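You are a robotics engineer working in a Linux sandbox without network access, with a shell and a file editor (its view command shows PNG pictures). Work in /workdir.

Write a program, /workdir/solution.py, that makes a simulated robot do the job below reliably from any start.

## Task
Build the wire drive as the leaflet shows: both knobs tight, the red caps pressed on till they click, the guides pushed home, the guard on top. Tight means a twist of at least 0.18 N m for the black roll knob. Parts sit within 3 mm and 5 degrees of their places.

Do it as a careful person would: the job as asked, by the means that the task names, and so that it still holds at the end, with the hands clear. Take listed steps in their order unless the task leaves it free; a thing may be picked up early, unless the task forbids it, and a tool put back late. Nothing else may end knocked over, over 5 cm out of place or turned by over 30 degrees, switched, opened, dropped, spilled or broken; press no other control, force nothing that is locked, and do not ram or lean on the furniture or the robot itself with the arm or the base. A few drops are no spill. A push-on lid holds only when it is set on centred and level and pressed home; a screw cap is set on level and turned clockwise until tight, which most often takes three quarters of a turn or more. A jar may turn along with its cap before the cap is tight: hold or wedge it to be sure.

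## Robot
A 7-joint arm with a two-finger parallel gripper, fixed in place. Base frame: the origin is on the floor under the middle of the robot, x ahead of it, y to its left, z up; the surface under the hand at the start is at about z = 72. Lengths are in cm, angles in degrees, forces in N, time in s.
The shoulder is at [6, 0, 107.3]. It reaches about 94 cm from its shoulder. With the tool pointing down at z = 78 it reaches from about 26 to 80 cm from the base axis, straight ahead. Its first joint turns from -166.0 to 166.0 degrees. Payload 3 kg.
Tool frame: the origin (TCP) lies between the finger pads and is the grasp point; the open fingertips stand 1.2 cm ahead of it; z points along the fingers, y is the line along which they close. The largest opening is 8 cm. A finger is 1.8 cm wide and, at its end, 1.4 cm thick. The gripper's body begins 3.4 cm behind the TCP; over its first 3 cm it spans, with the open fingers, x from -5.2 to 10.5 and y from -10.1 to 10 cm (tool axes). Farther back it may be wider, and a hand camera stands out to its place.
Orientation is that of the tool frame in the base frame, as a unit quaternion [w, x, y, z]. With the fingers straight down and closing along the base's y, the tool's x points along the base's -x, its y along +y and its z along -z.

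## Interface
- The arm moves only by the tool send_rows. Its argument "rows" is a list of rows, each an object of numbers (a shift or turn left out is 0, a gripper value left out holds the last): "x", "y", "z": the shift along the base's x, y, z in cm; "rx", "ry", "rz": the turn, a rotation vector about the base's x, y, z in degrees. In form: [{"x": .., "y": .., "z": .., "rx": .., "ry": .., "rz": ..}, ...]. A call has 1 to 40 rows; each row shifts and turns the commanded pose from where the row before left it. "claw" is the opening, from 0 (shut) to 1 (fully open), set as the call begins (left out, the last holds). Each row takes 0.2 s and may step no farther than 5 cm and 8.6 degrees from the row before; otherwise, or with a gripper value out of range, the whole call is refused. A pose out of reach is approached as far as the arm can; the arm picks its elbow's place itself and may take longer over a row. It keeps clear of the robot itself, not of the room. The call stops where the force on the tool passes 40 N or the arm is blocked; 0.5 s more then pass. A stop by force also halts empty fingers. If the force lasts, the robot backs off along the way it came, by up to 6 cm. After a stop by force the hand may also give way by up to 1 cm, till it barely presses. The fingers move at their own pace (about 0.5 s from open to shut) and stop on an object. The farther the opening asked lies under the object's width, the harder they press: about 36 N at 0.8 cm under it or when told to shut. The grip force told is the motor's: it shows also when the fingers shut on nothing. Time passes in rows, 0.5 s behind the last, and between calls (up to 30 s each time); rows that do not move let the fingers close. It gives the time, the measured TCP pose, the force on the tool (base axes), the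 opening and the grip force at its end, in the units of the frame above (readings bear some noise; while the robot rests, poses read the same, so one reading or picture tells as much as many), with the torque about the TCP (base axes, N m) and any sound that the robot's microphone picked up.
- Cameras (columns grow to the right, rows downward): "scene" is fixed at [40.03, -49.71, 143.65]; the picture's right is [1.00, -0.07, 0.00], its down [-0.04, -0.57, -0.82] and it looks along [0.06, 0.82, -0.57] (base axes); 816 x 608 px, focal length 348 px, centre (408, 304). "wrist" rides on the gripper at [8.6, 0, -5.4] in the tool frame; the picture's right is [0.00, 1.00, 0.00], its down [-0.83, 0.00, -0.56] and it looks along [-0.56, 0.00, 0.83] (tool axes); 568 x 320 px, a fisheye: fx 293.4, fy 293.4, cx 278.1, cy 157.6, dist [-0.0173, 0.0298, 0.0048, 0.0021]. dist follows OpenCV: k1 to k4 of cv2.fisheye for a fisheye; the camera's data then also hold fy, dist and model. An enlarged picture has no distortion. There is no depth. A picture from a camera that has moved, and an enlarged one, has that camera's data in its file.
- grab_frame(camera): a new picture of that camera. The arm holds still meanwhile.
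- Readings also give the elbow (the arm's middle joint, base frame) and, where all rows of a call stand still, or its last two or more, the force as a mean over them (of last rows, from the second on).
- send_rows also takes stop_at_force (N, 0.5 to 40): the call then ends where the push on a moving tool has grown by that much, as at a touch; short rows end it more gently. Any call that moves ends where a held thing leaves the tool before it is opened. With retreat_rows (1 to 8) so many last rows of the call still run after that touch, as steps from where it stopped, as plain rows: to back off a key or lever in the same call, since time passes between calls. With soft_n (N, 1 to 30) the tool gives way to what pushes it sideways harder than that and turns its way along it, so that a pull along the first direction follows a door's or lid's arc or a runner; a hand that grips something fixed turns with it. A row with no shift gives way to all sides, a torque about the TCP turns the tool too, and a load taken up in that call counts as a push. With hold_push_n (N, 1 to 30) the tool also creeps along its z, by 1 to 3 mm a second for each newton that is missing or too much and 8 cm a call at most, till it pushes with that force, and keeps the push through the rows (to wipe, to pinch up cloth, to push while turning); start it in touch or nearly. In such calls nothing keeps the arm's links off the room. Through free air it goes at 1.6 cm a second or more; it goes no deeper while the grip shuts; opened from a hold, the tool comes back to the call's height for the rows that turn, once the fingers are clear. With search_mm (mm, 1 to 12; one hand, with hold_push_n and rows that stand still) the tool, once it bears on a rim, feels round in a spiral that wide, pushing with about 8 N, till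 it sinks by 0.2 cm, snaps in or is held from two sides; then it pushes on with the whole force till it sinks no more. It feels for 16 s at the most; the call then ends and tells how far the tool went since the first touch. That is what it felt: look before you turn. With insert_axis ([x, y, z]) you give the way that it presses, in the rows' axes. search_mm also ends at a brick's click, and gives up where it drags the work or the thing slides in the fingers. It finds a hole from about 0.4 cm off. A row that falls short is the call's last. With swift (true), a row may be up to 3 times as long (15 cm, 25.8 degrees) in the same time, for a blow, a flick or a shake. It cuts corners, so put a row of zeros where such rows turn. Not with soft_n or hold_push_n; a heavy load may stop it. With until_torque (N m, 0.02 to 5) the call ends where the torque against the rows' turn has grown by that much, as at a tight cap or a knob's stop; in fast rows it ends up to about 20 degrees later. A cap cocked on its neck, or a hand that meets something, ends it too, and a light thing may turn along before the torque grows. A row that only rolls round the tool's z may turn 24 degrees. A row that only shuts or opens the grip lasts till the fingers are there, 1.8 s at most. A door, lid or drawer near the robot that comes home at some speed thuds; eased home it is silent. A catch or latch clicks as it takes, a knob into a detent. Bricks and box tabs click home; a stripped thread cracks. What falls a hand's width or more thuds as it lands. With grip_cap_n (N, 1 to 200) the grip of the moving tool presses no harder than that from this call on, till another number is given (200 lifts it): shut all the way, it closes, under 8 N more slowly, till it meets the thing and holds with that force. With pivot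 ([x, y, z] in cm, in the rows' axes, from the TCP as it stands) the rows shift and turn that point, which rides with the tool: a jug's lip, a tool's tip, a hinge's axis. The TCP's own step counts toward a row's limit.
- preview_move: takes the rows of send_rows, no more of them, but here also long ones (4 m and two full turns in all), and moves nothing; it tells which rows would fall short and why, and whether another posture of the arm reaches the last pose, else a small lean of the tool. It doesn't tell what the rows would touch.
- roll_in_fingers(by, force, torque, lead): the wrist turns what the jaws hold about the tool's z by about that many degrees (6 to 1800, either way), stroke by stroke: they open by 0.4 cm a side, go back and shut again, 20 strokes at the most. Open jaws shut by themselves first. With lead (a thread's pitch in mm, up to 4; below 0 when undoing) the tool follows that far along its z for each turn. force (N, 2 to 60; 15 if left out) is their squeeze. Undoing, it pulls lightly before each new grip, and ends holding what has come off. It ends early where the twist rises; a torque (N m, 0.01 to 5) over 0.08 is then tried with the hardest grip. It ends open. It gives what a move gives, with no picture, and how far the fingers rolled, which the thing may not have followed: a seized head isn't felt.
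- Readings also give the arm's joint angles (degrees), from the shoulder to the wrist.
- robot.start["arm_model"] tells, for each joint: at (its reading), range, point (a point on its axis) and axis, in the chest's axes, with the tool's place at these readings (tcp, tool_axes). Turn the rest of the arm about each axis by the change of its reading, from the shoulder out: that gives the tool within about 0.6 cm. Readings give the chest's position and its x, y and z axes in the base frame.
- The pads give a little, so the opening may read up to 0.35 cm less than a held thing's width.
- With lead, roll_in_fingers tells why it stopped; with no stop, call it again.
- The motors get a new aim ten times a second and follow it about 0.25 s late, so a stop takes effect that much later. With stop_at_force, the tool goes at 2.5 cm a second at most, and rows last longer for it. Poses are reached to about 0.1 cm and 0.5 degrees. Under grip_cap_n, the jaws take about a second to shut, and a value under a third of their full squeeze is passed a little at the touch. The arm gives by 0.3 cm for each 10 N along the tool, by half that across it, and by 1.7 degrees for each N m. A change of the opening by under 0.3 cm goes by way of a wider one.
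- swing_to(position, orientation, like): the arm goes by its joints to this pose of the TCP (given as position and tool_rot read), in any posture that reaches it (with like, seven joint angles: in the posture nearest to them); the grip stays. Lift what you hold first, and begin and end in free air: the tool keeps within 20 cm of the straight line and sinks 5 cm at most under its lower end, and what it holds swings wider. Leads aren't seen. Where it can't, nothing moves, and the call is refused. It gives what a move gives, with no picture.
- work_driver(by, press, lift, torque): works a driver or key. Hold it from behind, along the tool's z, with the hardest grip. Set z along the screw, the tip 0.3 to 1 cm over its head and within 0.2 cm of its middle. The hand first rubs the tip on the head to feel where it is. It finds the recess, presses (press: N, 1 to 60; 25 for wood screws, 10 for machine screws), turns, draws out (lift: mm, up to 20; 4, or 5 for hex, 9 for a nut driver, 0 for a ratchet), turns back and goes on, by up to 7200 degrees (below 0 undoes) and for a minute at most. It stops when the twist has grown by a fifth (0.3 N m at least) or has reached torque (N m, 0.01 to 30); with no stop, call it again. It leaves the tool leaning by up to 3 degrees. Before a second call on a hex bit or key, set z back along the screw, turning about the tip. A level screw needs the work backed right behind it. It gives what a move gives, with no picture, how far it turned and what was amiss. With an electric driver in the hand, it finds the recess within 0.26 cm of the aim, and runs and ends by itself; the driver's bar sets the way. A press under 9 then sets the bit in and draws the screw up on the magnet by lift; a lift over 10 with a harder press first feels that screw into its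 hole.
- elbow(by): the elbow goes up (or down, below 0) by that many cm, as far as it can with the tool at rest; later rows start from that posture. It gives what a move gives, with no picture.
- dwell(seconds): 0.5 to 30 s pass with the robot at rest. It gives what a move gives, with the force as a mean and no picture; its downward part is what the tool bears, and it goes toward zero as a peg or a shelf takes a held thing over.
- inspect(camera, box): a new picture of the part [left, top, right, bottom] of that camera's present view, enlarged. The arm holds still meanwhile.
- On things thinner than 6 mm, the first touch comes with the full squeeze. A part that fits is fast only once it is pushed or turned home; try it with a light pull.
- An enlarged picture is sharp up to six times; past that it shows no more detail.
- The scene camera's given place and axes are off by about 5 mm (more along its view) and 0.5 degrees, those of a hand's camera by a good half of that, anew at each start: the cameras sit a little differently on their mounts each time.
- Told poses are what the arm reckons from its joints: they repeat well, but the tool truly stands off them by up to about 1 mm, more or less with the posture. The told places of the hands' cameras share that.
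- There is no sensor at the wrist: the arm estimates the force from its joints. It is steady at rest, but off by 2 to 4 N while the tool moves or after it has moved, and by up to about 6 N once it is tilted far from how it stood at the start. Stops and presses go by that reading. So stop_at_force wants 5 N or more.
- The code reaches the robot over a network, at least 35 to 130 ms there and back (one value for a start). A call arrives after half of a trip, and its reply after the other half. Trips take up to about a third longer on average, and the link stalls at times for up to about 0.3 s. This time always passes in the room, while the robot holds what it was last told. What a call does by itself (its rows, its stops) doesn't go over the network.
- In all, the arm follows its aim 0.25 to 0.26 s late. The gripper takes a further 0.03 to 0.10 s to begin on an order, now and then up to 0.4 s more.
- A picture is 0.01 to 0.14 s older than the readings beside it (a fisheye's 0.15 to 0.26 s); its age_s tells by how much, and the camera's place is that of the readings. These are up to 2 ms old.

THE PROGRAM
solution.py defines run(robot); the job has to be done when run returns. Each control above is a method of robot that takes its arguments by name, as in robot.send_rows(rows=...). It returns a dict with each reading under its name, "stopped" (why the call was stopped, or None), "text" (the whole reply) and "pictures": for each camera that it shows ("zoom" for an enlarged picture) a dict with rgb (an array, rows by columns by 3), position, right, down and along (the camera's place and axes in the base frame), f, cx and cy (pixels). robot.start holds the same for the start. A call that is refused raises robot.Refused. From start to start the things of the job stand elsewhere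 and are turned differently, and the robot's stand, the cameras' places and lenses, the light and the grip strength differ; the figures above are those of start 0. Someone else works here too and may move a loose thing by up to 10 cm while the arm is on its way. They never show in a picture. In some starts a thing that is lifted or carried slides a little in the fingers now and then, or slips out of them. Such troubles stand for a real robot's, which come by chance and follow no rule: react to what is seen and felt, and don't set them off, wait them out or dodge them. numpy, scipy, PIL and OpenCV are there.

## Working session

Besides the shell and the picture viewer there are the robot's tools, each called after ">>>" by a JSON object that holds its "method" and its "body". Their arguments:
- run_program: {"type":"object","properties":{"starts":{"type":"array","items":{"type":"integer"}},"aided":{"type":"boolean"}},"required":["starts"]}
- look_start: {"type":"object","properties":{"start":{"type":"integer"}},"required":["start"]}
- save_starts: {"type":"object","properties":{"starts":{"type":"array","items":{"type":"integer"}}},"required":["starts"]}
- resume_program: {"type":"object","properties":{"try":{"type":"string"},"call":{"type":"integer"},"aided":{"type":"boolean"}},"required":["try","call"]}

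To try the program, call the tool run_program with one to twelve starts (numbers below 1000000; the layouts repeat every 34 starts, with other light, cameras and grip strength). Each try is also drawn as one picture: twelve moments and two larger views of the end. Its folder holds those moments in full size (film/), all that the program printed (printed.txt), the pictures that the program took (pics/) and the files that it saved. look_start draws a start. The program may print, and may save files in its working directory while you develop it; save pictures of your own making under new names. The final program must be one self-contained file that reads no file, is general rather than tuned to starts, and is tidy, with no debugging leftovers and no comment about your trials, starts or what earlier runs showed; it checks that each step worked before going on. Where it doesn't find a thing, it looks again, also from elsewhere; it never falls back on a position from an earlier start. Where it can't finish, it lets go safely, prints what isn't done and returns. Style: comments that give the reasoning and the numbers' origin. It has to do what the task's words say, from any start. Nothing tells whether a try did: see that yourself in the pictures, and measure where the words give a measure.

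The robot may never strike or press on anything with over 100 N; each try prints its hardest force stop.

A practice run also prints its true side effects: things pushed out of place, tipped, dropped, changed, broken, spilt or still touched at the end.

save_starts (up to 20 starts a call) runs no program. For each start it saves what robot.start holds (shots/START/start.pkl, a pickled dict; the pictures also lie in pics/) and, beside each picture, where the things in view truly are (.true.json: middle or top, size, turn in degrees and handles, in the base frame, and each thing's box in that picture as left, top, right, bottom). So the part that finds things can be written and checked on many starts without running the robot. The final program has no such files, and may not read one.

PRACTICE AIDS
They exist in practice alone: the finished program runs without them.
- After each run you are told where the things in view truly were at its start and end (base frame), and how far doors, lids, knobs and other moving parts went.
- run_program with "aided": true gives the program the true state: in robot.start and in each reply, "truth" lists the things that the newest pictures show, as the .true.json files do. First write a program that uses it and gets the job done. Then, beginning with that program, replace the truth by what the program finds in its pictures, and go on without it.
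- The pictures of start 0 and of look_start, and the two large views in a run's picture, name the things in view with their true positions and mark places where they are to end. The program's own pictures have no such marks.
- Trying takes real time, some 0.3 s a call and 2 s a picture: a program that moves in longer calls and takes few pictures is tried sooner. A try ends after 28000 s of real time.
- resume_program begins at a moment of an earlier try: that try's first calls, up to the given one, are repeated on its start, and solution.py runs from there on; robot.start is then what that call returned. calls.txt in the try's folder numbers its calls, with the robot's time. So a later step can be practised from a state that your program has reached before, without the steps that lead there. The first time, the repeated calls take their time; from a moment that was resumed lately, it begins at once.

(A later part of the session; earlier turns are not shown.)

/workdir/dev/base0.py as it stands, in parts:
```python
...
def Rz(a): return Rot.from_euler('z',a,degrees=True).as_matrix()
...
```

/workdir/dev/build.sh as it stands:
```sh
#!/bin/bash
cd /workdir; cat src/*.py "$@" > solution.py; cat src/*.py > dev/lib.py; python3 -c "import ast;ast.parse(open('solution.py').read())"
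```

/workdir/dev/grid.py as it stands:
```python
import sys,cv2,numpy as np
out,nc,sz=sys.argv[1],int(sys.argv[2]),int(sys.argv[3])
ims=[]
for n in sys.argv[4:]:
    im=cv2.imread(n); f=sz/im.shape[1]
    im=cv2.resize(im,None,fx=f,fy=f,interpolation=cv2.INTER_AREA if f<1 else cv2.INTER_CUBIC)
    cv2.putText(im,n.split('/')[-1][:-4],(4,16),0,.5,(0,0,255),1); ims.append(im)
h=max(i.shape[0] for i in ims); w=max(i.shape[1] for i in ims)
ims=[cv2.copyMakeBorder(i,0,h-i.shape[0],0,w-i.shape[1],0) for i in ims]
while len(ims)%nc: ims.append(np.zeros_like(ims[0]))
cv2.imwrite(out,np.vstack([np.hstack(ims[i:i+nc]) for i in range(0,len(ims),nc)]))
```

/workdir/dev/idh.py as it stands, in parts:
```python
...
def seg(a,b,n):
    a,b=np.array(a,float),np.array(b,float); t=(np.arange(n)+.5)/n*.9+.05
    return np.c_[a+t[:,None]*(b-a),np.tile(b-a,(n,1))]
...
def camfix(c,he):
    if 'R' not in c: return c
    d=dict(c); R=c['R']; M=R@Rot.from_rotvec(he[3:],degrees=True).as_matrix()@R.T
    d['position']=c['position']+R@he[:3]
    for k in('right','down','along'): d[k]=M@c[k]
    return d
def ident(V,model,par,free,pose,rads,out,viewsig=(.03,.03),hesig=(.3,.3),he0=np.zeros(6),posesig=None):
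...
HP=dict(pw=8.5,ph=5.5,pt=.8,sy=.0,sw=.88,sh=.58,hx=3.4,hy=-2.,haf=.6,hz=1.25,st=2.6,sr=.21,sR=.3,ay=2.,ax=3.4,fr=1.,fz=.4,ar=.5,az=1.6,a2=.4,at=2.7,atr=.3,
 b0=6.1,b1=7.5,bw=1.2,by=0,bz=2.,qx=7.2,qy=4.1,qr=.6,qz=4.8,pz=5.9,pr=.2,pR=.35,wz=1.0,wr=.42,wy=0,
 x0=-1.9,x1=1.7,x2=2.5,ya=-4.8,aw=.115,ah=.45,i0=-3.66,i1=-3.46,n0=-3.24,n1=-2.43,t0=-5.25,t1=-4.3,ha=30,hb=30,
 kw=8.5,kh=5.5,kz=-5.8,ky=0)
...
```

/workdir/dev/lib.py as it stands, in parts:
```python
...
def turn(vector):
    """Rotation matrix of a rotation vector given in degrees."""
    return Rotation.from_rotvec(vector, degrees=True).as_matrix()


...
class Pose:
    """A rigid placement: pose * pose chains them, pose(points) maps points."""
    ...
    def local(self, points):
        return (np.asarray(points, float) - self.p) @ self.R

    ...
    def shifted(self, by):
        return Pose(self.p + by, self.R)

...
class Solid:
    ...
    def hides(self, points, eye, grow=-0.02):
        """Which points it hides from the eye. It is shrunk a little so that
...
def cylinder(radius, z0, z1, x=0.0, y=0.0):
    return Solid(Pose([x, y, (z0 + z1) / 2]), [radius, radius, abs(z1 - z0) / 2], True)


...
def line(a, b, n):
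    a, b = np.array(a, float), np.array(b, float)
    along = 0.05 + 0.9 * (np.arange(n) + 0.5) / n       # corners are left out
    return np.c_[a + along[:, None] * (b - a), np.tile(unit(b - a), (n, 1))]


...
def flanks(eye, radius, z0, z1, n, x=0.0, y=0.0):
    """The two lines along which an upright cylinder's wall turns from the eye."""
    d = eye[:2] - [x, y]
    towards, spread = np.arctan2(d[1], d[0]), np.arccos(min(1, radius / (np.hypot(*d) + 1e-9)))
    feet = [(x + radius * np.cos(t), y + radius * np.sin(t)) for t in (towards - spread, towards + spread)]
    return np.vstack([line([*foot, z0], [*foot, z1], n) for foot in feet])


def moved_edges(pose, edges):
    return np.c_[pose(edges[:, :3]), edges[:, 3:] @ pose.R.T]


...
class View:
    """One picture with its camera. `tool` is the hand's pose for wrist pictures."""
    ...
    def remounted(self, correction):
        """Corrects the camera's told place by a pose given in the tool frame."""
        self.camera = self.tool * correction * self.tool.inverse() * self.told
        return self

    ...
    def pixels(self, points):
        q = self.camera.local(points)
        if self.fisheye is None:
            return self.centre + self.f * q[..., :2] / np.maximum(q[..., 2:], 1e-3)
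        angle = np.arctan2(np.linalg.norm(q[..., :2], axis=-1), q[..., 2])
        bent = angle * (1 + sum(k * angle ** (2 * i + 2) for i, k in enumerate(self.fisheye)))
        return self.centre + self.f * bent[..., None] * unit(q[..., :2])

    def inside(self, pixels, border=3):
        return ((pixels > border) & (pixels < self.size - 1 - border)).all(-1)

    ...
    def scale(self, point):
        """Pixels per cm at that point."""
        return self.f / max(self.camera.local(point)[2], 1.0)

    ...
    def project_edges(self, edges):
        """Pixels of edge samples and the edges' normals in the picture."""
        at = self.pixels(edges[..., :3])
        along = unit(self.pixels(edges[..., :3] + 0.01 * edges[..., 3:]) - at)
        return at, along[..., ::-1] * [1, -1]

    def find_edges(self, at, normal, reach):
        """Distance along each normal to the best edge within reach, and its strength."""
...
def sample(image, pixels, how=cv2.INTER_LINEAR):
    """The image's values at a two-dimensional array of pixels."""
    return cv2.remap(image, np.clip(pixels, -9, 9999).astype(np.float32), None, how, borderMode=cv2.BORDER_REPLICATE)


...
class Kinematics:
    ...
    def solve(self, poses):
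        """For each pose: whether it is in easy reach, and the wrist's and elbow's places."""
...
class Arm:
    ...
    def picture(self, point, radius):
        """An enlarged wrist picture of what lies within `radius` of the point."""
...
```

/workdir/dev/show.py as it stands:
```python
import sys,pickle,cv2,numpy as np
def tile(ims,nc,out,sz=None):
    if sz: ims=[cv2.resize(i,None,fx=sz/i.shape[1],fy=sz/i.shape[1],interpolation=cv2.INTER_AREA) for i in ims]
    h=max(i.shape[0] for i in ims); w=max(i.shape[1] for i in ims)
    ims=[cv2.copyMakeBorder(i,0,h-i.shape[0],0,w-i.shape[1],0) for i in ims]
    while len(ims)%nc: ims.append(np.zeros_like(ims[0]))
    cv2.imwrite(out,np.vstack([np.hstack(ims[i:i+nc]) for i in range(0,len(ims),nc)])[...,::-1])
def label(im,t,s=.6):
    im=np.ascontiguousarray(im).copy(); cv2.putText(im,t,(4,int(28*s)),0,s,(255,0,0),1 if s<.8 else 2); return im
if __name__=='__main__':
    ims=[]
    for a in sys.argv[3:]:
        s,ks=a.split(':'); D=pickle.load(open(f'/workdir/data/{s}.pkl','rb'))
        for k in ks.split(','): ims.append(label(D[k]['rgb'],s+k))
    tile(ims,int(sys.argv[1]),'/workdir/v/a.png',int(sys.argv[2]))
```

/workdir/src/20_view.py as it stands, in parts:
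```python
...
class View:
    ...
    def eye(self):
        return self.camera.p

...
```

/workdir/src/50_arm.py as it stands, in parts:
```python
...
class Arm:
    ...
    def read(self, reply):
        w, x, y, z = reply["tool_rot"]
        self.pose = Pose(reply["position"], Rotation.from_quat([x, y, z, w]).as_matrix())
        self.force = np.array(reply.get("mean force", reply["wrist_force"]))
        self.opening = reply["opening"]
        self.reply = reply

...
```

View /workdir/v/a.png

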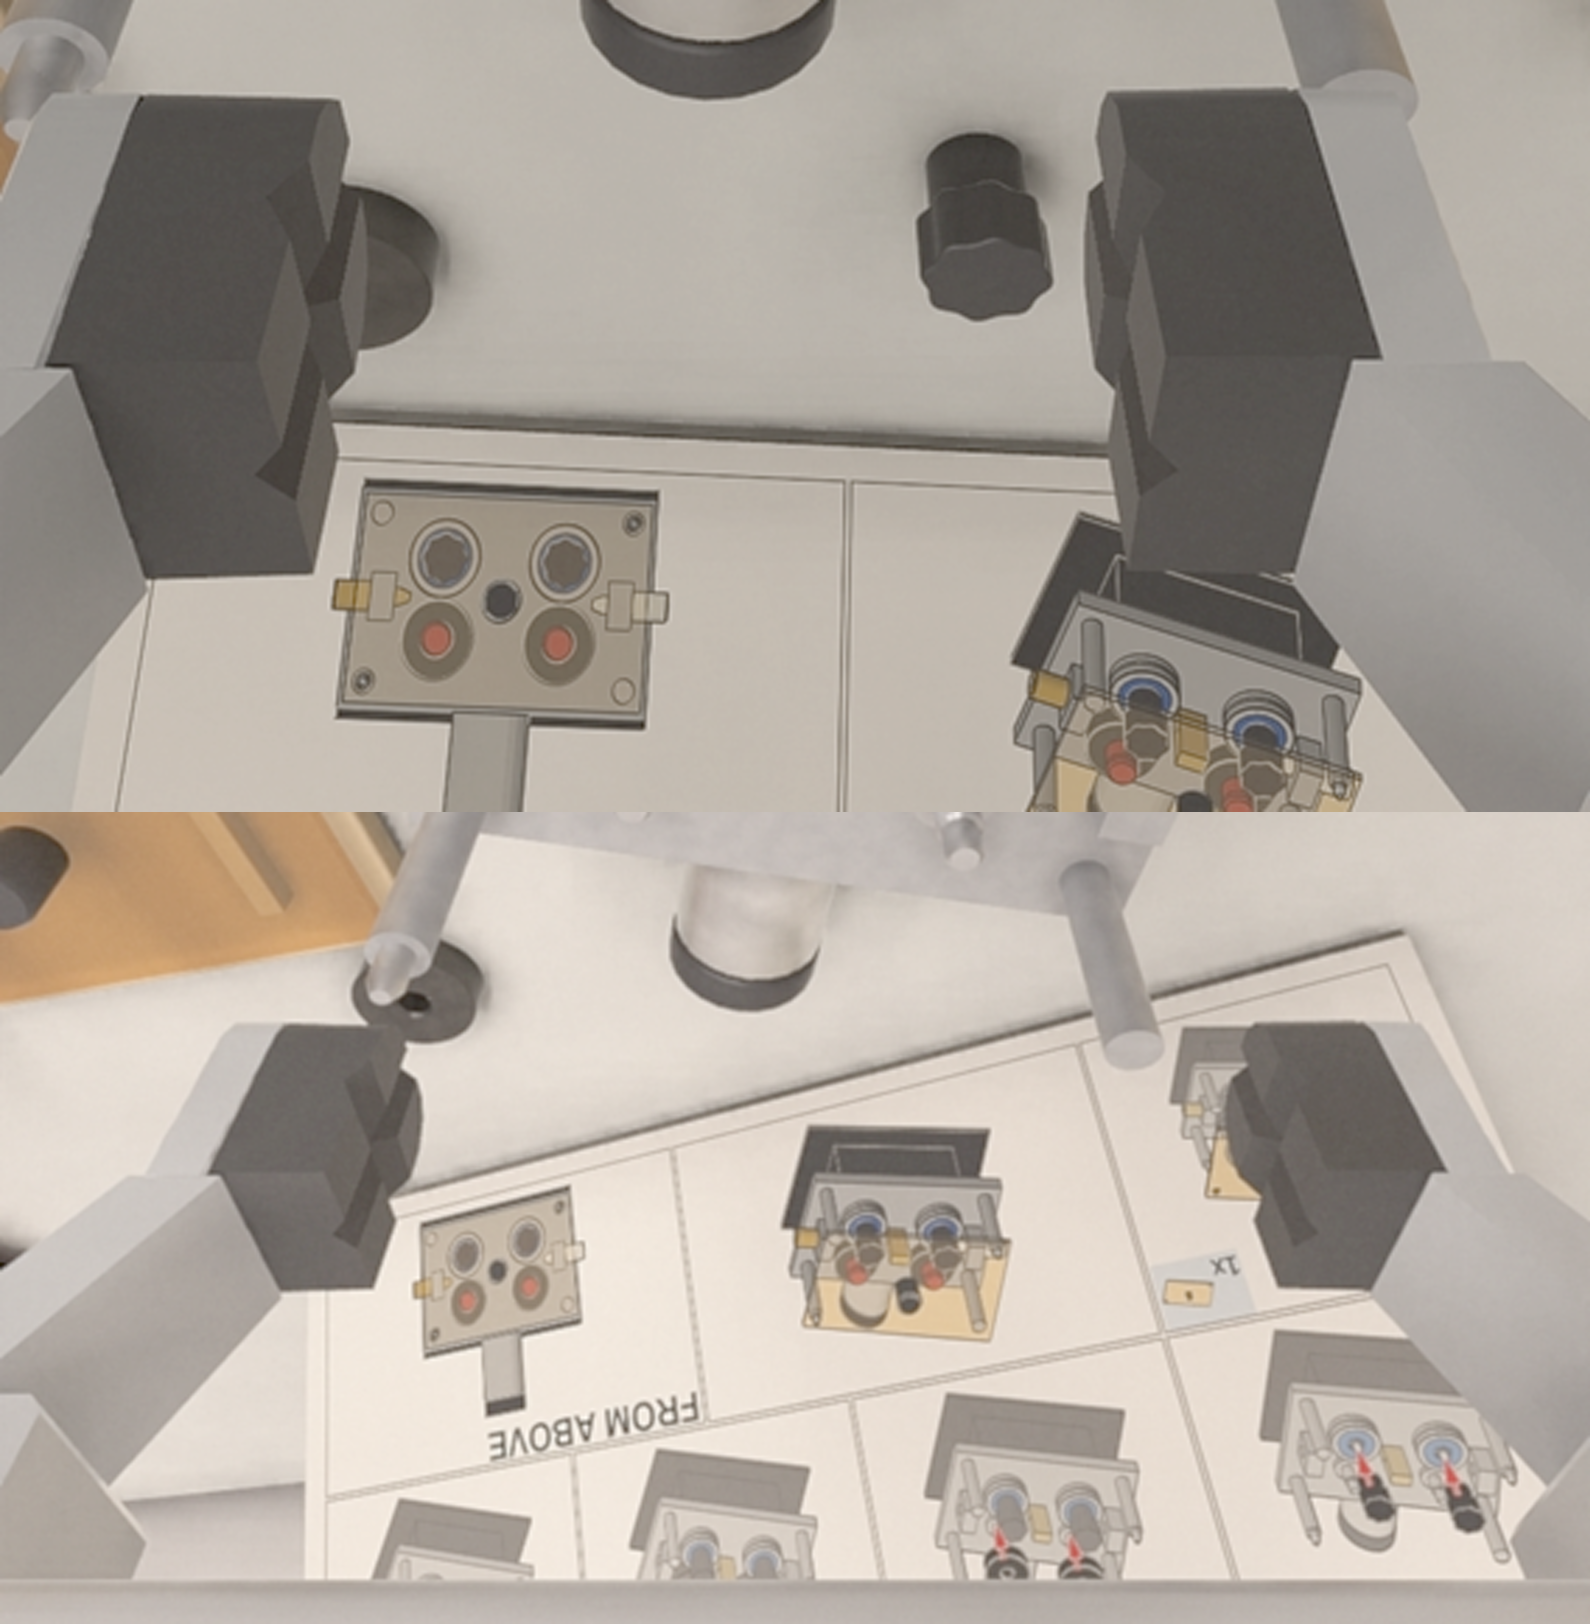

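```bash
cd /workdir && cat dev/base0.py | head -40 && cat > dev/idf.py <<'E'
import sys; sys.path.insert(0,'dev')
from idh import *
np.set_printoptions(suppress=True,precision=3,linewidth=150)
HP.update(ph=5.5,pt=1.0,sw=.835,sh=.535,hy=-2.03,hz=1.33,sr=.18,ay=2.03,az=1.76,at=2.47,atr=.29,b0=6.0,b1=7.4,bz=2.16,qy=4.2,qz=5.,pz=6.,pr=.175,wr=.46,x0=-1.79,x1=1.82,x2=2.70,ya=-4.803,aw=.12,ah=.482,i0=-3.70,i1=-3.5,n0=-3.23,n1=-2.43,t0=-5.26,t1=-4.32,kh=6.0,kw=8.5,kz=-5.8)
HE={}
import io,contextlib
if __name__=='__main__':
  for s in [36,37,42,44,46,52]:
    D=pickle.load(open(f'data/{s}.pkl','rb')); H=[t for t in D['truth'] if 'housing' in t['name']][0]
    o=np.array(H['centre'])+Rz(H['yaw'])@[0,-2.85,.1]
    V=[D[k] for k in ['h0','h1','h2','h3'] if k in D]
    b=io.StringIO()
    with contextlib.redirect_stdout(b):
        x,v=ident(V,hmodel,HP,[],[*o,H['yaw']],[14,10,8,6,4,3],'i',posesig=[9,9,1e-4,9])
    HE[s]=x[4:10]; HE[s,'H']=x[:4]
    print(s,x[:4],(x[:3]-o),x[4:10],'viewres',abs(v[:,:3]).max().round(3))
  pickle.dump(HE,open('data/he.pk','wb'))
E
python3 dev/idf.py
```

```text
import numpy as np, cv2, time, pickle
from scipy.spatial.transform import Rotation as Rot
def Rz(a): return Rot.from_euler('z',a,degrees=True).as_matrix()
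def Ry(a): return Rot.from_euler('y',a,degrees=True).as_matrix()
def Rx(a): return Rot.from_euler('x',a,degrees=True).as_matrix()
DOWN=np.diag([-1.,1,-1])
def q2R(q): return Rot.from_quat([q[1],q[2],q[3],q[0]]).as_matrix()
def wrap(a): return (a+180)%360-180
CAMP=np.array([8.6,0,-5.4]); CAMA=np.array([-0.562,0,0.827])
def project(c,P):
    P=np.atleast_2d(P)-c['position']
    x,y,z=P@c['right'],P@c['down'],P@c['along']
    if c.get('model')=='fisheye':
        r=np.hypot(x,y)+1e-12; t=np.arctan2(r,z); k=c['dist']
        d=t*(1+k[0]*t**2+k[1]*t**4+k[2]*t**6+k[3]*t**8)/r
        return np.c_[c['cx']+c['f']*x*d,c['cy']+c['fy']*y*d]
    return np.c_[c['cx']+c['f']*x/z,c['cy']+c['f']*y/z]
class Arm:
    def __init__(s,robot):
        s.r=robot; s.take(robot.start); s.n=0; s.wr=None
    def take(s,o):
        if 'position' in o:
            s.o=o; s.p=np.array(o['position'],float); s.R=q2R(o['tool_rot']); s.q=np.array(o['joint angles'])
        return o
    def yaw(s,R=None):
        R=s.R if R is None else R
        return np.degrees(np.arctan2(-R[0,1],R[1,1]))
    def go(s,p,R=None,step=4.5,**kw):
        R=s.R if R is None else R
        p=np.array(p,float)
        # twist about z chosen to keep joint 7 in range
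        az0=np.degrees(np.arctan2(s.p[1],s.p[0]-6)); az1=np.degrees(np.arctan2(p[1],p[0]-6))
        y0=s.yaw(); y1=s.yaw(R)
        u0=az0+45+wrap(y0-az0-45); u1=az1+45+wrap(y1-az1-45)
        T0=Rz(-y0)@s.R; T1=Rz(-y1)@R
        dv=Rot.from_matrix(T1@T0.T).as_rotvec()
        n=int(max(1,np.ceil(np.linalg.norm(p-s.p)/step),np.ceil((abs(u1-u0)+np.degrees(np.linalg.norm(dv)))/8.3)))
        rows=[];Rp=s.R
        for i in range(1,n+1):
            f=i/n; Ri=Rz(u0+f*(u1-u0))@Rot.from_rotvec(dv*f).as_matrix()@T0
36 [ 51.55   20.123  78.2   -45.83 ] [ 0.001  0.002 -0.   ] [ 0.211 -0.234 -0.139 -0.076 -0.281  0.05 ] viewres 0.011
37 [ 18.441  54.652  78.2   -23.491] [ 0.     0.056 -0.   ] [ 0.268 -0.085 -0.483  0.067 -0.12   0.02 ] viewres 0.007
42 [25.439 51.7   78.2   -0.341] [ 0.139 -0.05  -0.   ] [ 0.297 -0.074 -0.014  0.129 -0.109  0.014] viewres 0.015
44 [ 13.748  56.343  78.2   -11.027] [-0.008 -0.059 -0.   ] [-0.14   0.167 -0.189 -0.058  0.134 -0.026] viewres 0.06
46 [23.969 50.684 78.2   -0.107] [-0.031  0.034  0.   ] [-0.132 -0.202  0.266  0.298  0.028  0.048] viewres 0.021
52 [ 51.519  27.684  78.2   -40.213] [-0.149 -0.033 -0.   ] [ 0.336  0.084 -0.398 -0.008  0.09  -0.014] viewres 0.02
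```

```bash
cd /workdir && cat > dev/idg.py <<'E'
import sys; sys.path.insert(0,'dev')
from idh import *
np.set_printoptions(suppress=True,precision=3,linewidth=150)
HE=pickle.load(open('data/he.pk','rb'))
V=[]
for s in [36,37,42,44,46,52]:
    D=pickle.load(open(f'data/{s}.pkl','rb'))
    for k in ['f4','f8']:
        if k not in D: continue
        c=camfix(D[k],HE[s]); R=c['R']; d=dict(c); 
        d['position']=R.T@(c['position']-c['tcp'])
        for a in('right','down','along'): d[a]=R.T@c[a]
        d['R']=np.eye(3); d['s']=s; V.append(d); print(s,k,d['opening'],d['f'])
FP=dict(xa=.9,ya=.83,zb=-.55,xb=-.9,yc=.68,zd=.92,xf=.9,yo=1.35,yi=0.0,zk=-.55,sl=0.)
def fm(p,eye,c):
    g=type('o',(),p); E=[]; h=c['opening']/2
    for s in(-1,1):
        y=lambda v:s*(h+v)
        E+=[seg([g.xa,y(g.ya),-.5],[g.xa,y(g.ya+g.sl),.85],14),seg([g.xb,y(.12),g.zb],[g.xb,y(.62),g.zb],8),seg([-.85,y(g.yc),g.zb],[.85,y(g.yc),g.zb],14),seg([g.xa,y(.12),g.zd],[g.xa,y(1.2),g.zd],12),
           seg([g.xa,y(g.yi),-.45],[g.xa,y(g.yi),.0],3),seg([.35,y(g.yi),g.zb],[.85,y(g.yi),g.zb],3),seg([-.85,y(g.yi),g.zb],[-.4,y(g.yi),g.zb],3)]
    return np.vstack(E),[],[]
x,v=ident(V,fm,FP,['ya','zb','xb','yc','zd','yi','sl'],[0,0,0,0],[25,15,10,6,4,3],'g',viewsig=(.08,.03),hesig=(1e-4,1e-4),posesig=[.3,.3,1e-4,1e-4])
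print(v)
E
python3 dev/idg.py && python3 dev/grid.py v/a.png 2 800 v/g0.png v/g3.png
```

```text
36 f4 4.0 685.4
36 f8 8.0 397.7
37 f4 3.99 688.7
37 f8 8.0 399.7
42 f4 3.99 679.5
42 f8 8.0 394.1
44 f4 4.0 682.8
44 f8 8.0 396.2
46 f4 4.0 685.4
46 f8 7.99 397.8
52 f4 4.0 691.3
52 f8 7.99 401.3
25 1.56 [ 0.107  0.019 -0.    -0.    -0.    -0.     0.    -0.    -0.     0.   ]
15 0.48 [ 0.066  0.021  0.    -0.    -0.    -0.    -0.    -0.    -0.     0.   ]
10 0.4 [ 0.091  0.014 -0.    -0.    -0.    -0.     0.    -0.    -0.     0.   ]
6 0.35 [ 0.072  0.011 -0.    -0.    -0.    -0.     0.    -0.    -0.     0.   ]
4 0.32 [ 0.054  0.008  0.    -0.    -0.    -0.    -0.    -0.    -0.     0.   ]
3 0.31 [ 0.053  0.006  0.    -0.    -0.    -0.    -0.    -0.    -0.     0.   ]
{'ya': 0.931, 'zb': -0.583, 'xb': -0.772, 'yc': 0.791, 'zd': 0.956, 'yi': -0.07, 'sl': 0.002}
[[-0.092 -0.105 -0.078  0.001 -0.003  0.002]
 [-0.066 -0.025 -0.087 -0.    -0.003  0.001]
 [ 0.108 -0.041  0.032 -0.001  0.002  0.002]
 [ 0.128 -0.04   0.01  -0.001  0.002  0.002]
 [ 0.032  0.071  0.063 -0.001  0.002 -0.002]
 [ 0.045  0.077  0.046 -0.003  0.002 -0.001]
 [-0.118  0.112 -0.009 -0.002 -0.002 -0.002]
 [-0.108  0.115 -0.021 -0.005 -0.002 -0.001]
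 [ 0.118 -0.08   0.063 -0.     0.003  0.002]
 [ 0.119 -0.07   0.058  0.001  0.003  0.002]
 [-0.094 -0.008 -0.035 -0.001 -0.002  0.001]
 [-0.076 -0.007 -0.042 -0.001 -0.002  0.001]]
```

View /workdir/v/a.png

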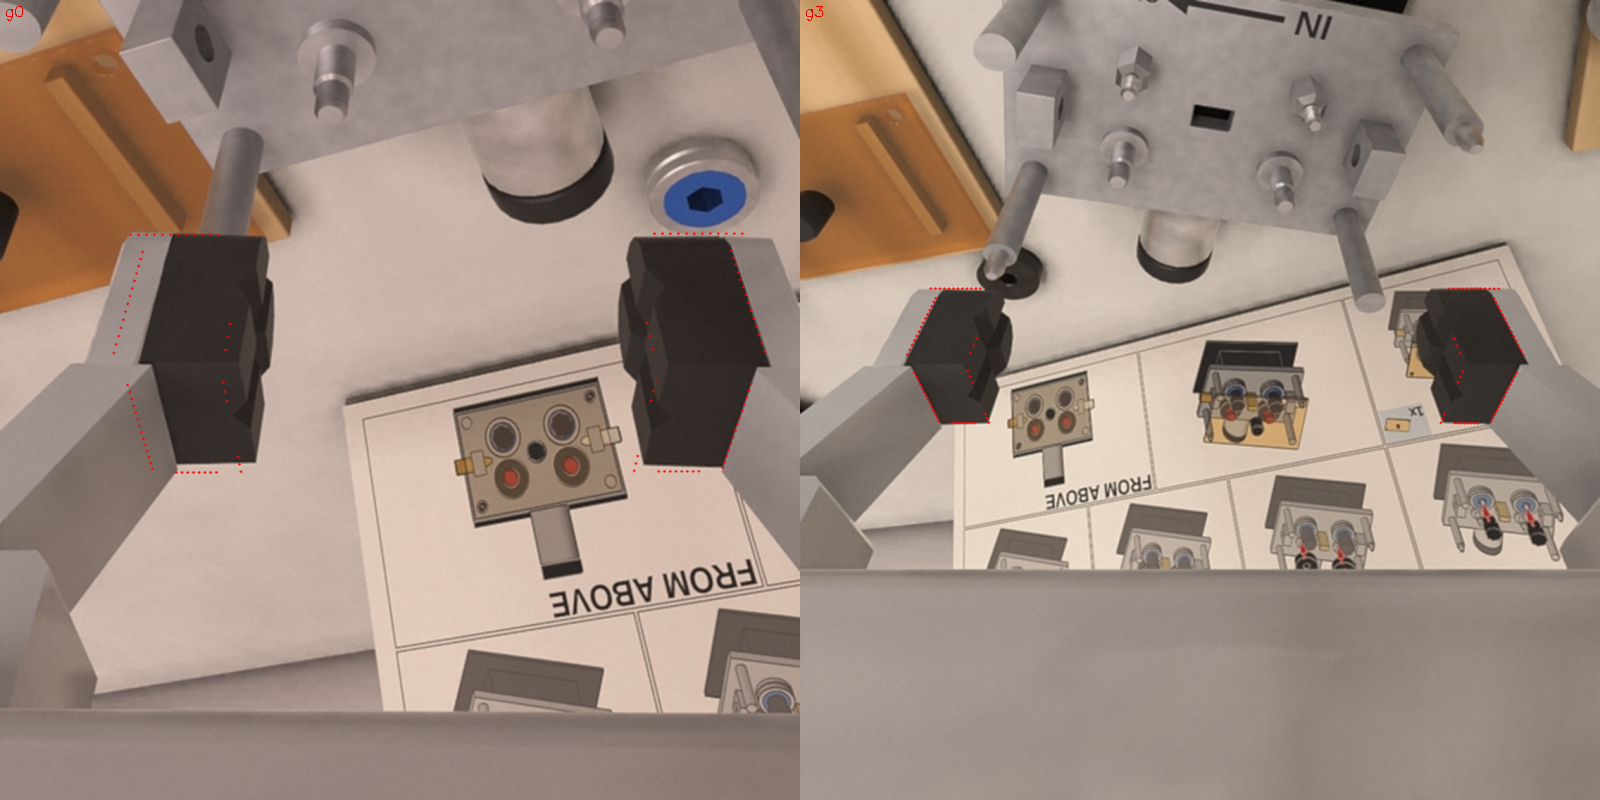

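```bash
cd /workdir && sed -i 's/^FP=.*/FP=dict(xa=.9,ya=.9,zb=-.58,xb=-.8,yc=.77,zd=.95,yi=-0.05,sl=0.,gx=0.,gd=.2,gw=.3)/' dev/idg.py && python3 - <<'E'
s=open('/workdir/dev/idg.py').read()
s=s.replace("c=camfix(D[k],HE[s]);","c=camfix(D[k],HE[s]+np.r_[{36:(-.12,-.03,-.08),37:(.06,-.04,.02),42:(-.01,.07,.05),44:(-.16,.11,-.01),46:(.07,-.07,.06),52:(-.13,0,-.04)}[s],0,0,0]);")
s=s.replace("seg([-.85,y(g.yi),g.zb],[-.4,y(g.yi),g.zb],3)]","seg([-.7,y(g.yi),g.zb],[-.4,y(g.yi),g.zb],3),seg([g.gx,y(g.yi+g.gd),g.zb],[g.gx+g.gw,y(g.yi),g.zb],4),seg([g.gx,y(g.yi+g.gd),g.zb],[g.gx-g.gw,y(g.yi),g.zb],4)]")
s=s.replace("'yi','sl'],[0,0,0,0],[25,15,10,6,4,3]","'yi','gx','gd','gw'],[0,0,0,0],[10,8,6,4,3,3]")
s+='''
for i in (0,6):
    im=cv2.imread(f'v/g{i}.png'); im=(255*(im/255.)**.55).astype(np.uint8); cv2.imwrite(f'v/g{i}.png',im[300:700])
'''
open('/workdir/dev/idg.py','w').write(s)
E
python3 dev/idg.py | tail -16 && python3 dev/grid.py v/a.png 1 1700 v/g0.png v/g6.png
```

```text
4 0.28 [ 0.008  0.004  0.    -0.    -0.    -0.    -0.    -0.    -0.     0.   ]
3 0.27 [ 0.009  0.004  0.    -0.    -0.    -0.    -0.    -0.    -0.     0.   ]
3 0.26 [ 0.009  0.004  0.    -0.    -0.    -0.    -0.    -0.    -0.     0.   ]
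{'ya': 0.932, 'zb': -0.559, 'xb': -0.83, 'yc': 0.812, 'zd': 0.951, 'yi': -0.014, 'gx': 0.045, 'gd': 0.153, 'gw': 0.215}
[[ 0.012 -0.003  0.018  0.     0.001  0.   ]
 [-0.069  0.047  0.029 -0.    -0.    -0.001]
 [ 0.012 -0.003 -0.    -0.002  0.     0.001]
 [ 0.039 -0.007 -0.014 -0.003  0.     0.002]
 [-0.     0.001  0.007 -0.     0.    -0.   ]
 [ 0.013  0.005 -0.006 -0.001  0.     0.001]
 [-0.012  0.002 -0.005 -0.002 -0.     0.002]
 [-0.008  0.004 -0.013 -0.004 -0.     0.002]
 [ 0.014 -0.013 -0.004 -0.001  0.     0.001]
 [ 0.017 -0.009 -0.004 -0.     0.     0.001]
 [-0.011 -0.009 -0.006 -0.002 -0.     0.002]
 [-0.007 -0.014 -0.004 -0.002 -0.     0.002]]
```

View /workdir/v/a.png

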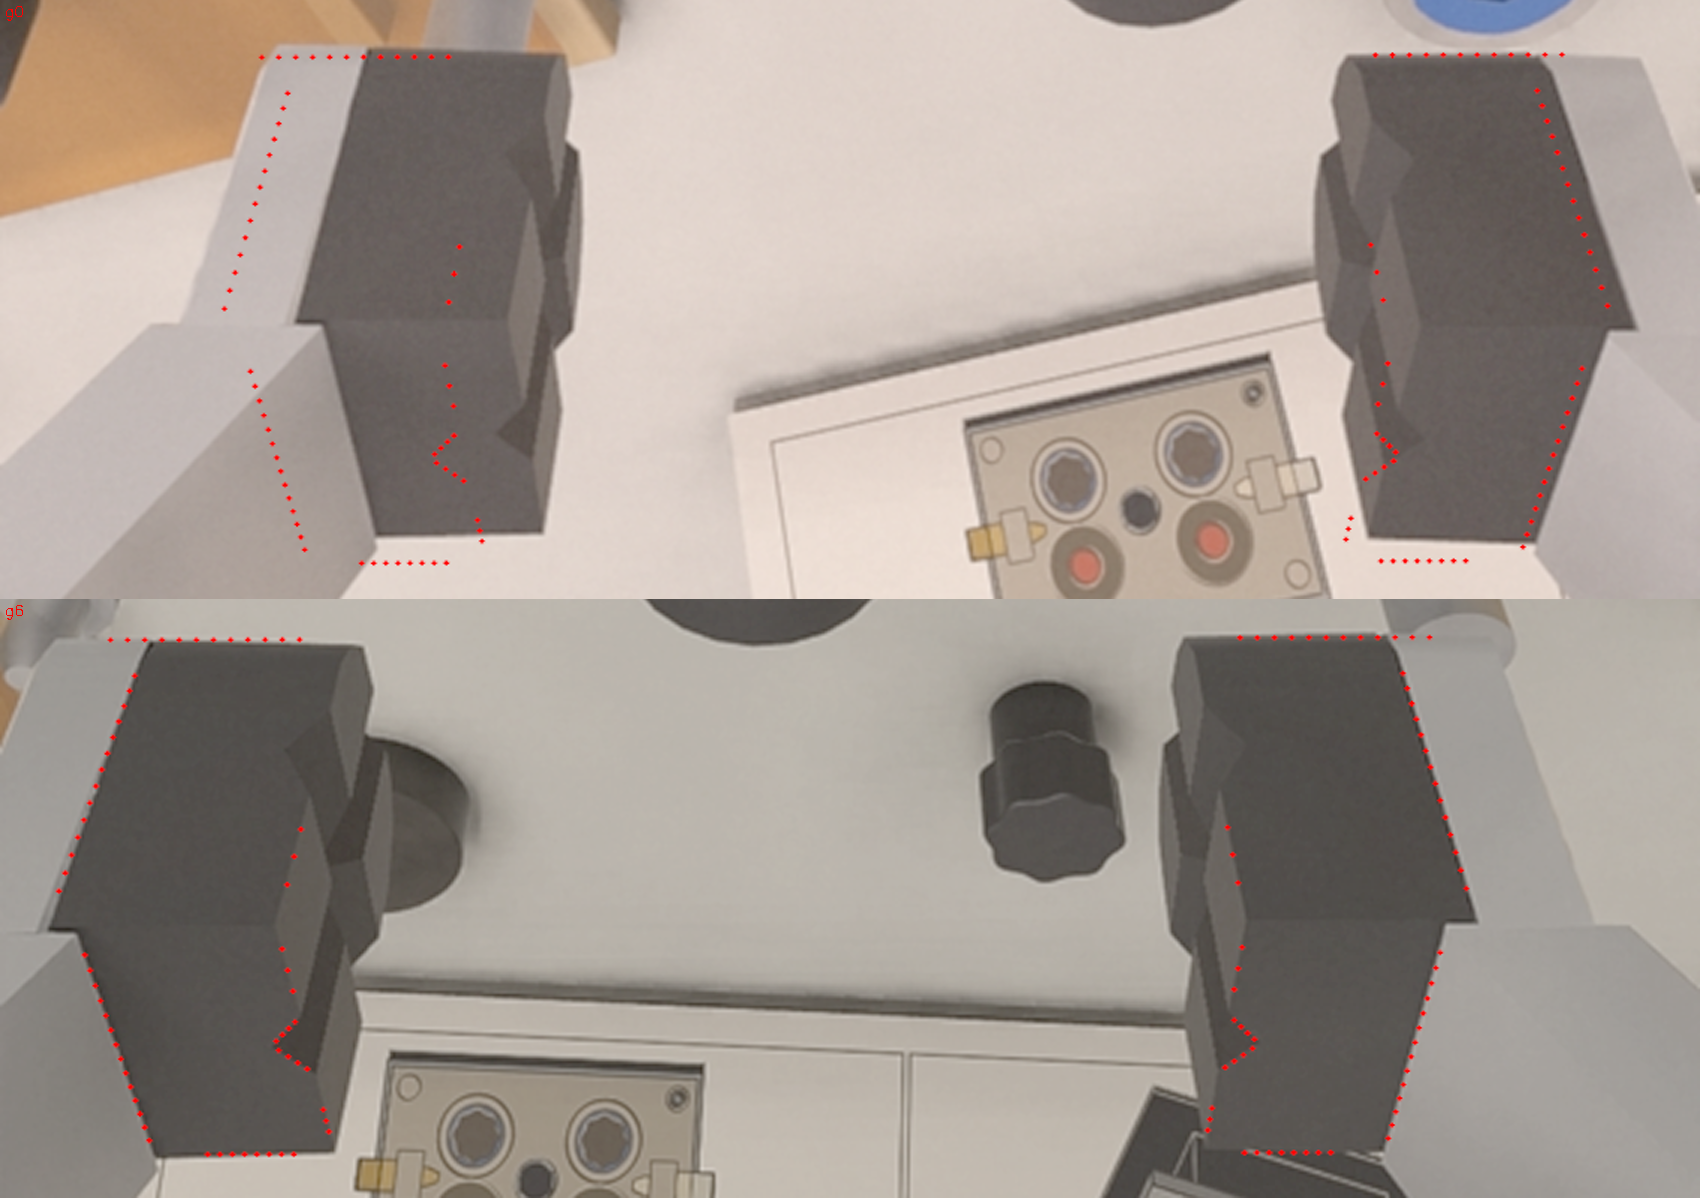

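```bash
cd /workdir && cat > src/25_fit.py <<'E'


# ---------------------------------------------------------------------------
# Fitting shapes to pictures
# ---------------------------------------------------------------------------

class Shape:
    """A thing's solids and sharp edges. `walls` are its upright cylinders
    (radius, from, to, x, y), whose outline depends on where the eye is."""

    def __init__(self, solids=(), edges=(), walls=()):
        self.walls = [tuple(wall) + (0, 0)[:5 - len(wall)] for wall in walls]
        self.solids = list(solids) + [cylinder(*wall) for wall in self.walls]
        self.edges = np.vstack(edges)

    def placed(self, pose):
        return [solid.placed(pose) for solid in self.solids]

    def visible_edges(self, view, pose, screens=()):
        """The edge samples that the view shows, in the thing's own frame."""
        eye = pose.local(view.eye)
        edges = np.vstack([self.edges] + [flanks(eye, r, z0, z1, 6, x, y) for r, z0, z1, x, y in self.walls])
        edges = edges[view.inside(view.pixels(pose(edges[:, :3])))]
        edges = edges[~hidden(edges[:, :3], eye, self.solids)]
        return edges[~hidden(pose(edges[:, :3]), view.eye, screens, 0.05)]


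def hidden(points, eye, solids, grow=-0.02):
    mask = np.zeros(len(points), bool)
    for solid in solids:
        mask |= solid.hides(points, eye, grow)
    return mask


class Pairing:
    """A shape's edges, each paired with the best edge near it in one picture."""

    def __init__(self, view, shape, pose, reach, screens):
        self.view, self.reach = view, max(2.5, reach * view.scale(pose.p))
        edges = shape.visible_edges(view, pose, screens)
        at, self.normal = view.project_edges(moved_edges(pose, edges))
        offset, strength = view.find_edges(at, self.normal, self.reach) if len(edges) else np.zeros((2, 0))
        self.points, self.found = edges[:, :3], at + offset[:, None] * self.normal
        self.weight = np.clip((strength - 0.08) / 0.3, 0, 1)     # grain stays under 0.08

    def misses(self, pose):
        return ((self.view.pixels(pose(self.points)) - self.found) * self.normal).sum(1)

    def agreement(self, pose):
        """For each edge sample, from 0 to 1: whether the picture has an edge right there."""
        return np.sqrt(self.weight) * np.exp(-(self.misses(pose) / (0.6 * self.reach)) ** 2)


def nudged(pose, x):
    """The pose shifted and turned about its origin by x, in the base's axes."""
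    return Pose(pose.p + x[:3], turn(x[3:]) @ pose.R)


def fit(shape, pose, views, spread, reaches, screens=()):
    """Moves a shape till its edges lie on those in the views, looking for them within
    ever smaller reaches. `spread` says how far each of its six freedoms may be off.
    Returns the pose and the share of its edges that the pictures bear out."""
    x, spread = np.zeros(6), np.maximum(spread, 1e-5)
    for reach in reaches:
        pairs = [Pairing(view, shape, nudged(pose, x), reach, screens) for view in views]
        weight = np.concatenate([pair.weight for pair in pairs])
        if len(weight) < 8:
            return pose, 0.0
        width = np.concatenate([np.full(len(pair.weight), pair.reach / 3) for pair in pairs])

        def misses(y):
            return np.concatenate([pair.misses(nudged(pose, y)) for pair in pairs]) / width

        miss = misses(x)
        slope = np.array([misses(x + 1e-3 * step) - miss for step in np.eye(6)]).T / 1e-3
        change = np.zeros(6)
        for _ in range(5):
            # Far-off pairs are mostly mistaken ones, so they count less and less.
            trust = 0.3 * weight / (1 + (miss + slope @ change) ** 2) ** 2
            change = -np.linalg.solve(slope.T @ (slope * trust[:, None]) + np.diag(spread ** -2.0),
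                                      slope.T @ (trust * miss) + x / spread ** 2)
        x += change
    pose = nudged(pose, x)
    return pose, float(np.concatenate([pair.agreement(pose) for pair in pairs]).mean())


def best_shifts(shape, pose, view, shifts, blur, screens=()):
    """Rates each shift of a shape by how much edge the picture has under its edges."""
    edges = moved_edges(pose, shape.visible_edges(view, pose, screens))
    if len(edges) < 8:
        return np.zeros(len(shifts))
    sigma = max(1.0, blur * view.scale(pose.p))
    image = cv2.GaussianBlur(view.smooth, (0, 0), sigma)
    across = sigma * view.project_edges(edges)[1]
    at = view.pixels(edges[:, :3] + shifts[:, None])
    contrast = np.linalg.norm(sample(image, at + across) - sample(image, at - across), axis=-1)
    return np.tanh(contrast / 2).mean(1)


def grid(*ticks):
    return np.stack(np.meshgrid(*ticks, indexing="ij"), -1).reshape(-1, len(ticks))
E
cat > dev/util.py <<'E'
import sys,pickle,time; sys.path.insert(0,'/workdir/dev')
from lib import *
from show import tile,label
np.set_printoptions(suppress=True,precision=3,linewidth=170)
def load(s): return pickle.load(open(f'/workdir/data/{s}.pkl','rb'))
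def view_of(d,mount=None):
    v=View(d,Pose(d['tcp'],d['R'])); v.opening=d['opening']
    return v.remounted(mount) if mount is not None else v
def overlay(v,items,zoom=2,gamma=.7,screens=()):
    im=cv2.resize((255*(v.rgb/255.)**gamma).astype(np.uint8),None,fx=zoom,fy=zoom,interpolation=cv2.INTER_CUBIC)
    for shape,pose in items:
        for u in v.pixels(pose(shape.visible_edges(v,pose,screens)[:,:3])):
            cv2.circle(im,tuple((((u+.5)*zoom-.5)*16).astype(int).tolist()),20,(0,255,0),-1,cv2.LINE_AA,4)
    return im
E
cat > dev/idg2.py <<'E'
from util import *
HE=pickle.load(open('data/he.pk','rb'))
def pads(op,ya=.932,zb=-.559,xb=-.83,yc=.812,zd=.951,xa=.9):
    E=[]
    for s in(-1,1):
        y=lambda v:s*(op/2+v)
        E+=[line([xa,y(ya),-.5],[xa,y(ya),.85],14),line([xb,y(.12),zb],[xb,y(.7),zb],8),line([-.8,y(yc),zb],[.85,y(yc),zb],14),line([xa,y(.12),zd],[xa,y(.8),zd],8)]
    return Shape(edges=E)
for s in [36,37,42,44,46,52]:
    D=load(s); he=HE[s]
    for k in('f4','f8'):
        v=view_of(D[k]); 
        T=v.tool; eye=T.local(v.eye); M=Pose(eye,turn(he[3:]))*Pose(-eye)
        v.remounted(M); sh=pads(v.opening)
        t=np.arange(-.8,.81,.08); G=grid(t,t,t)
        sc=best_shifts(sh,T,v,G,.04); P,a=fit(sh,T.shifted(G[sc.argmax()]),[v],[1,1,1,0,0,0],[.15,.1,.05,.05])
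        print(s,k,[h for h in D if h[0]=='h'],'fingers',-T.local(P.p),'BA',he[:3],'diff',-T.local(P.p)-he[:3],round(a,2),sc.max().round(2))
E
dev/build.sh; python3 dev/idg2.py
```

```text
36 f4 ['h0', 'h1', 'h2', 'h3'] fingers [ 0.391 -0.491 -0.48 ] BA [ 0.211 -0.234 -0.139] diff [ 0.18  -0.257 -0.34 ] 0.88 0.97
36 f8 ['h0', 'h1', 'h2', 'h3'] fingers [ 0.405 -0.48  -0.451] BA [ 0.211 -0.234 -0.139] diff [ 0.194 -0.245 -0.311] 0.73 0.96
37 f4 ['h0', 'h1', 'h2', 'h3'] fingers [ 0.336 -0.133 -0.464] BA [ 0.268 -0.085 -0.483] diff [ 0.067 -0.047  0.019] 0.95 0.96
37 f8 ['h0', 'h1', 'h2', 'h3'] fingers [ 0.361 -0.138 -0.479] BA [ 0.268 -0.085 -0.483] diff [ 0.093 -0.052  0.004] 0.93 0.97
42 f4 ['h0', 'h1', 'h2', 'h3'] fingers [ 0.282 -0.008  0.042] BA [ 0.297 -0.074 -0.014] diff [-0.015  0.066  0.057] 0.99 0.97
42 f8 ['h0', 'h1', 'h2', 'h3'] fingers [ 0.289 -0.002  0.033] BA [ 0.297 -0.074 -0.014] diff [-0.008  0.072  0.047] 0.97 0.97
44 f4 ['h0', 'h1', 'h2', 'h3'] fingers [-0.316  0.275 -0.205] BA [-0.14   0.167 -0.189] diff [-0.177  0.108 -0.016] 0.93 0.91
44 f8 ['h0', 'h1', 'h2', 'h3'] fingers [-0.315  0.281 -0.205] BA [-0.14   0.167 -0.189] diff [-0.176  0.114 -0.016] 0.87 0.94
46 f4 ['h0', 'h1', 'h2', 'h3'] fingers [-0.053 -0.291  0.321] BA [-0.132 -0.202  0.266] diff [ 0.079 -0.089  0.055] 0.98 0.94
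46 f8 ['h0', 'h1', 'h2', 'h3'] fingers [-0.055 -0.285  0.325] BA [-0.132 -0.202  0.266] diff [ 0.077 -0.083  0.058] 0.95 0.95
52 f4 ['h0', 'h1', 'h2', 'h3'] fingers [ 0.189  0.07  -0.444] BA [ 0.336  0.084 -0.398] diff [-0.147 -0.014 -0.046] 0.95 0.96
52 f8 ['h0', 'h1', 'h2', 'h3'] fingers [ 0.191  0.066 -0.439] BA [ 0.336  0.084 -0.398] diff [-0.145 -0.018 -0.041] 0.91 0.94
```

```bash
cd /workdir && cat > dev/idf2.py <<'E'
from idf import *
HE=pickle.load(open('data/he.pk','rb'))
F={36:[0.391,-0.491,-0.48],37:[0.336,-0.133,-0.464],42:[0.282,-0.008,0.042],44:[-0.316,0.275,-0.205],46:[-0.053,-0.291,0.321],52:[0.189,0.07,-0.444]}
for s in F:
    D=pickle.load(open(f'data/{s}.pkl','rb')); V=[D[k] for k in ['h0','h1','h2','h3']]
    b=io.StringIO()
    with contextlib.redirect_stdout(b):
        x,v=ident(V,hmodel,HP,[],HE[s,'H'],[14,10,8,6,4,3],f'i{s}_',posesig=[9,9,1e-4,9],he0=np.r_[F[s],HE[s][3:]],hesig=(1,1),viewsig=(.03,.03))
    print(s,x[:4],x[4:7]-F[s],x[7:10],b.getvalue().splitlines()[-2][:8],'viewres',abs(v[:,:3]).max().round(3),[np.round(c['q'][6]) for c in V])
E
python3 dev/idf2.py; python3 dev/grid.py v/a.png 2 700 v/i36_[0-3].png
```

```text
36 [ 51.602  20.173  78.2   -46.066] [-0.046  0.154  0.061] [ 0.151 -0.132 -0.018] 3 0.34 [ viewres 0.016 [np.float64(0.0), np.float64(-94.0), np.float64(-178.0), np.float64(94.0)]
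37 [ 18.441  54.652  78.2   -23.493] [-0.062  0.051 -0.018] [ 0.076 -0.134  0.026] 3 0.31 [ viewres 0.005 [np.float64(0.0), np.float64(-91.0), np.float64(-173.0), np.float64(91.0)]
42 [25.439 51.7   78.2   -0.341] [ 0.021 -0.061 -0.052] [ 0.143 -0.128  0.016] 3 0.33 [ viewres 0.015 [np.float64(-2.0), np.float64(-95.0), np.float64(-178.0), np.float64(87.0)]
44 [ 13.772  56.223  78.2   -10.977] [ 0.122 -0.012  0.012] [-0.073  0.105 -0.043] 3 0.29 [ viewres 0.013 [np.float64(18.0), np.float64(-65.0), np.float64(-145.0), np.float64(106.0)]
46 [23.944 50.685 78.2   -0.049] [-0.08   0.07  -0.038] [ 0.336 -0.014  0.016] 3 0.36 [ viewres 0.015 [np.float64(2.0), np.float64(-88.0), np.float64(-168.0), np.float64(96.0)]
52 [ 51.519  27.684  78.2   -40.256] [0.145 0.024 0.041] [-0.005  0.103  0.026] 3 0.26 [ viewres 0.021 [np.float64(-3.0), np.float64(-98.0), np.float64(-182.0), np.float64(84.0)]
```

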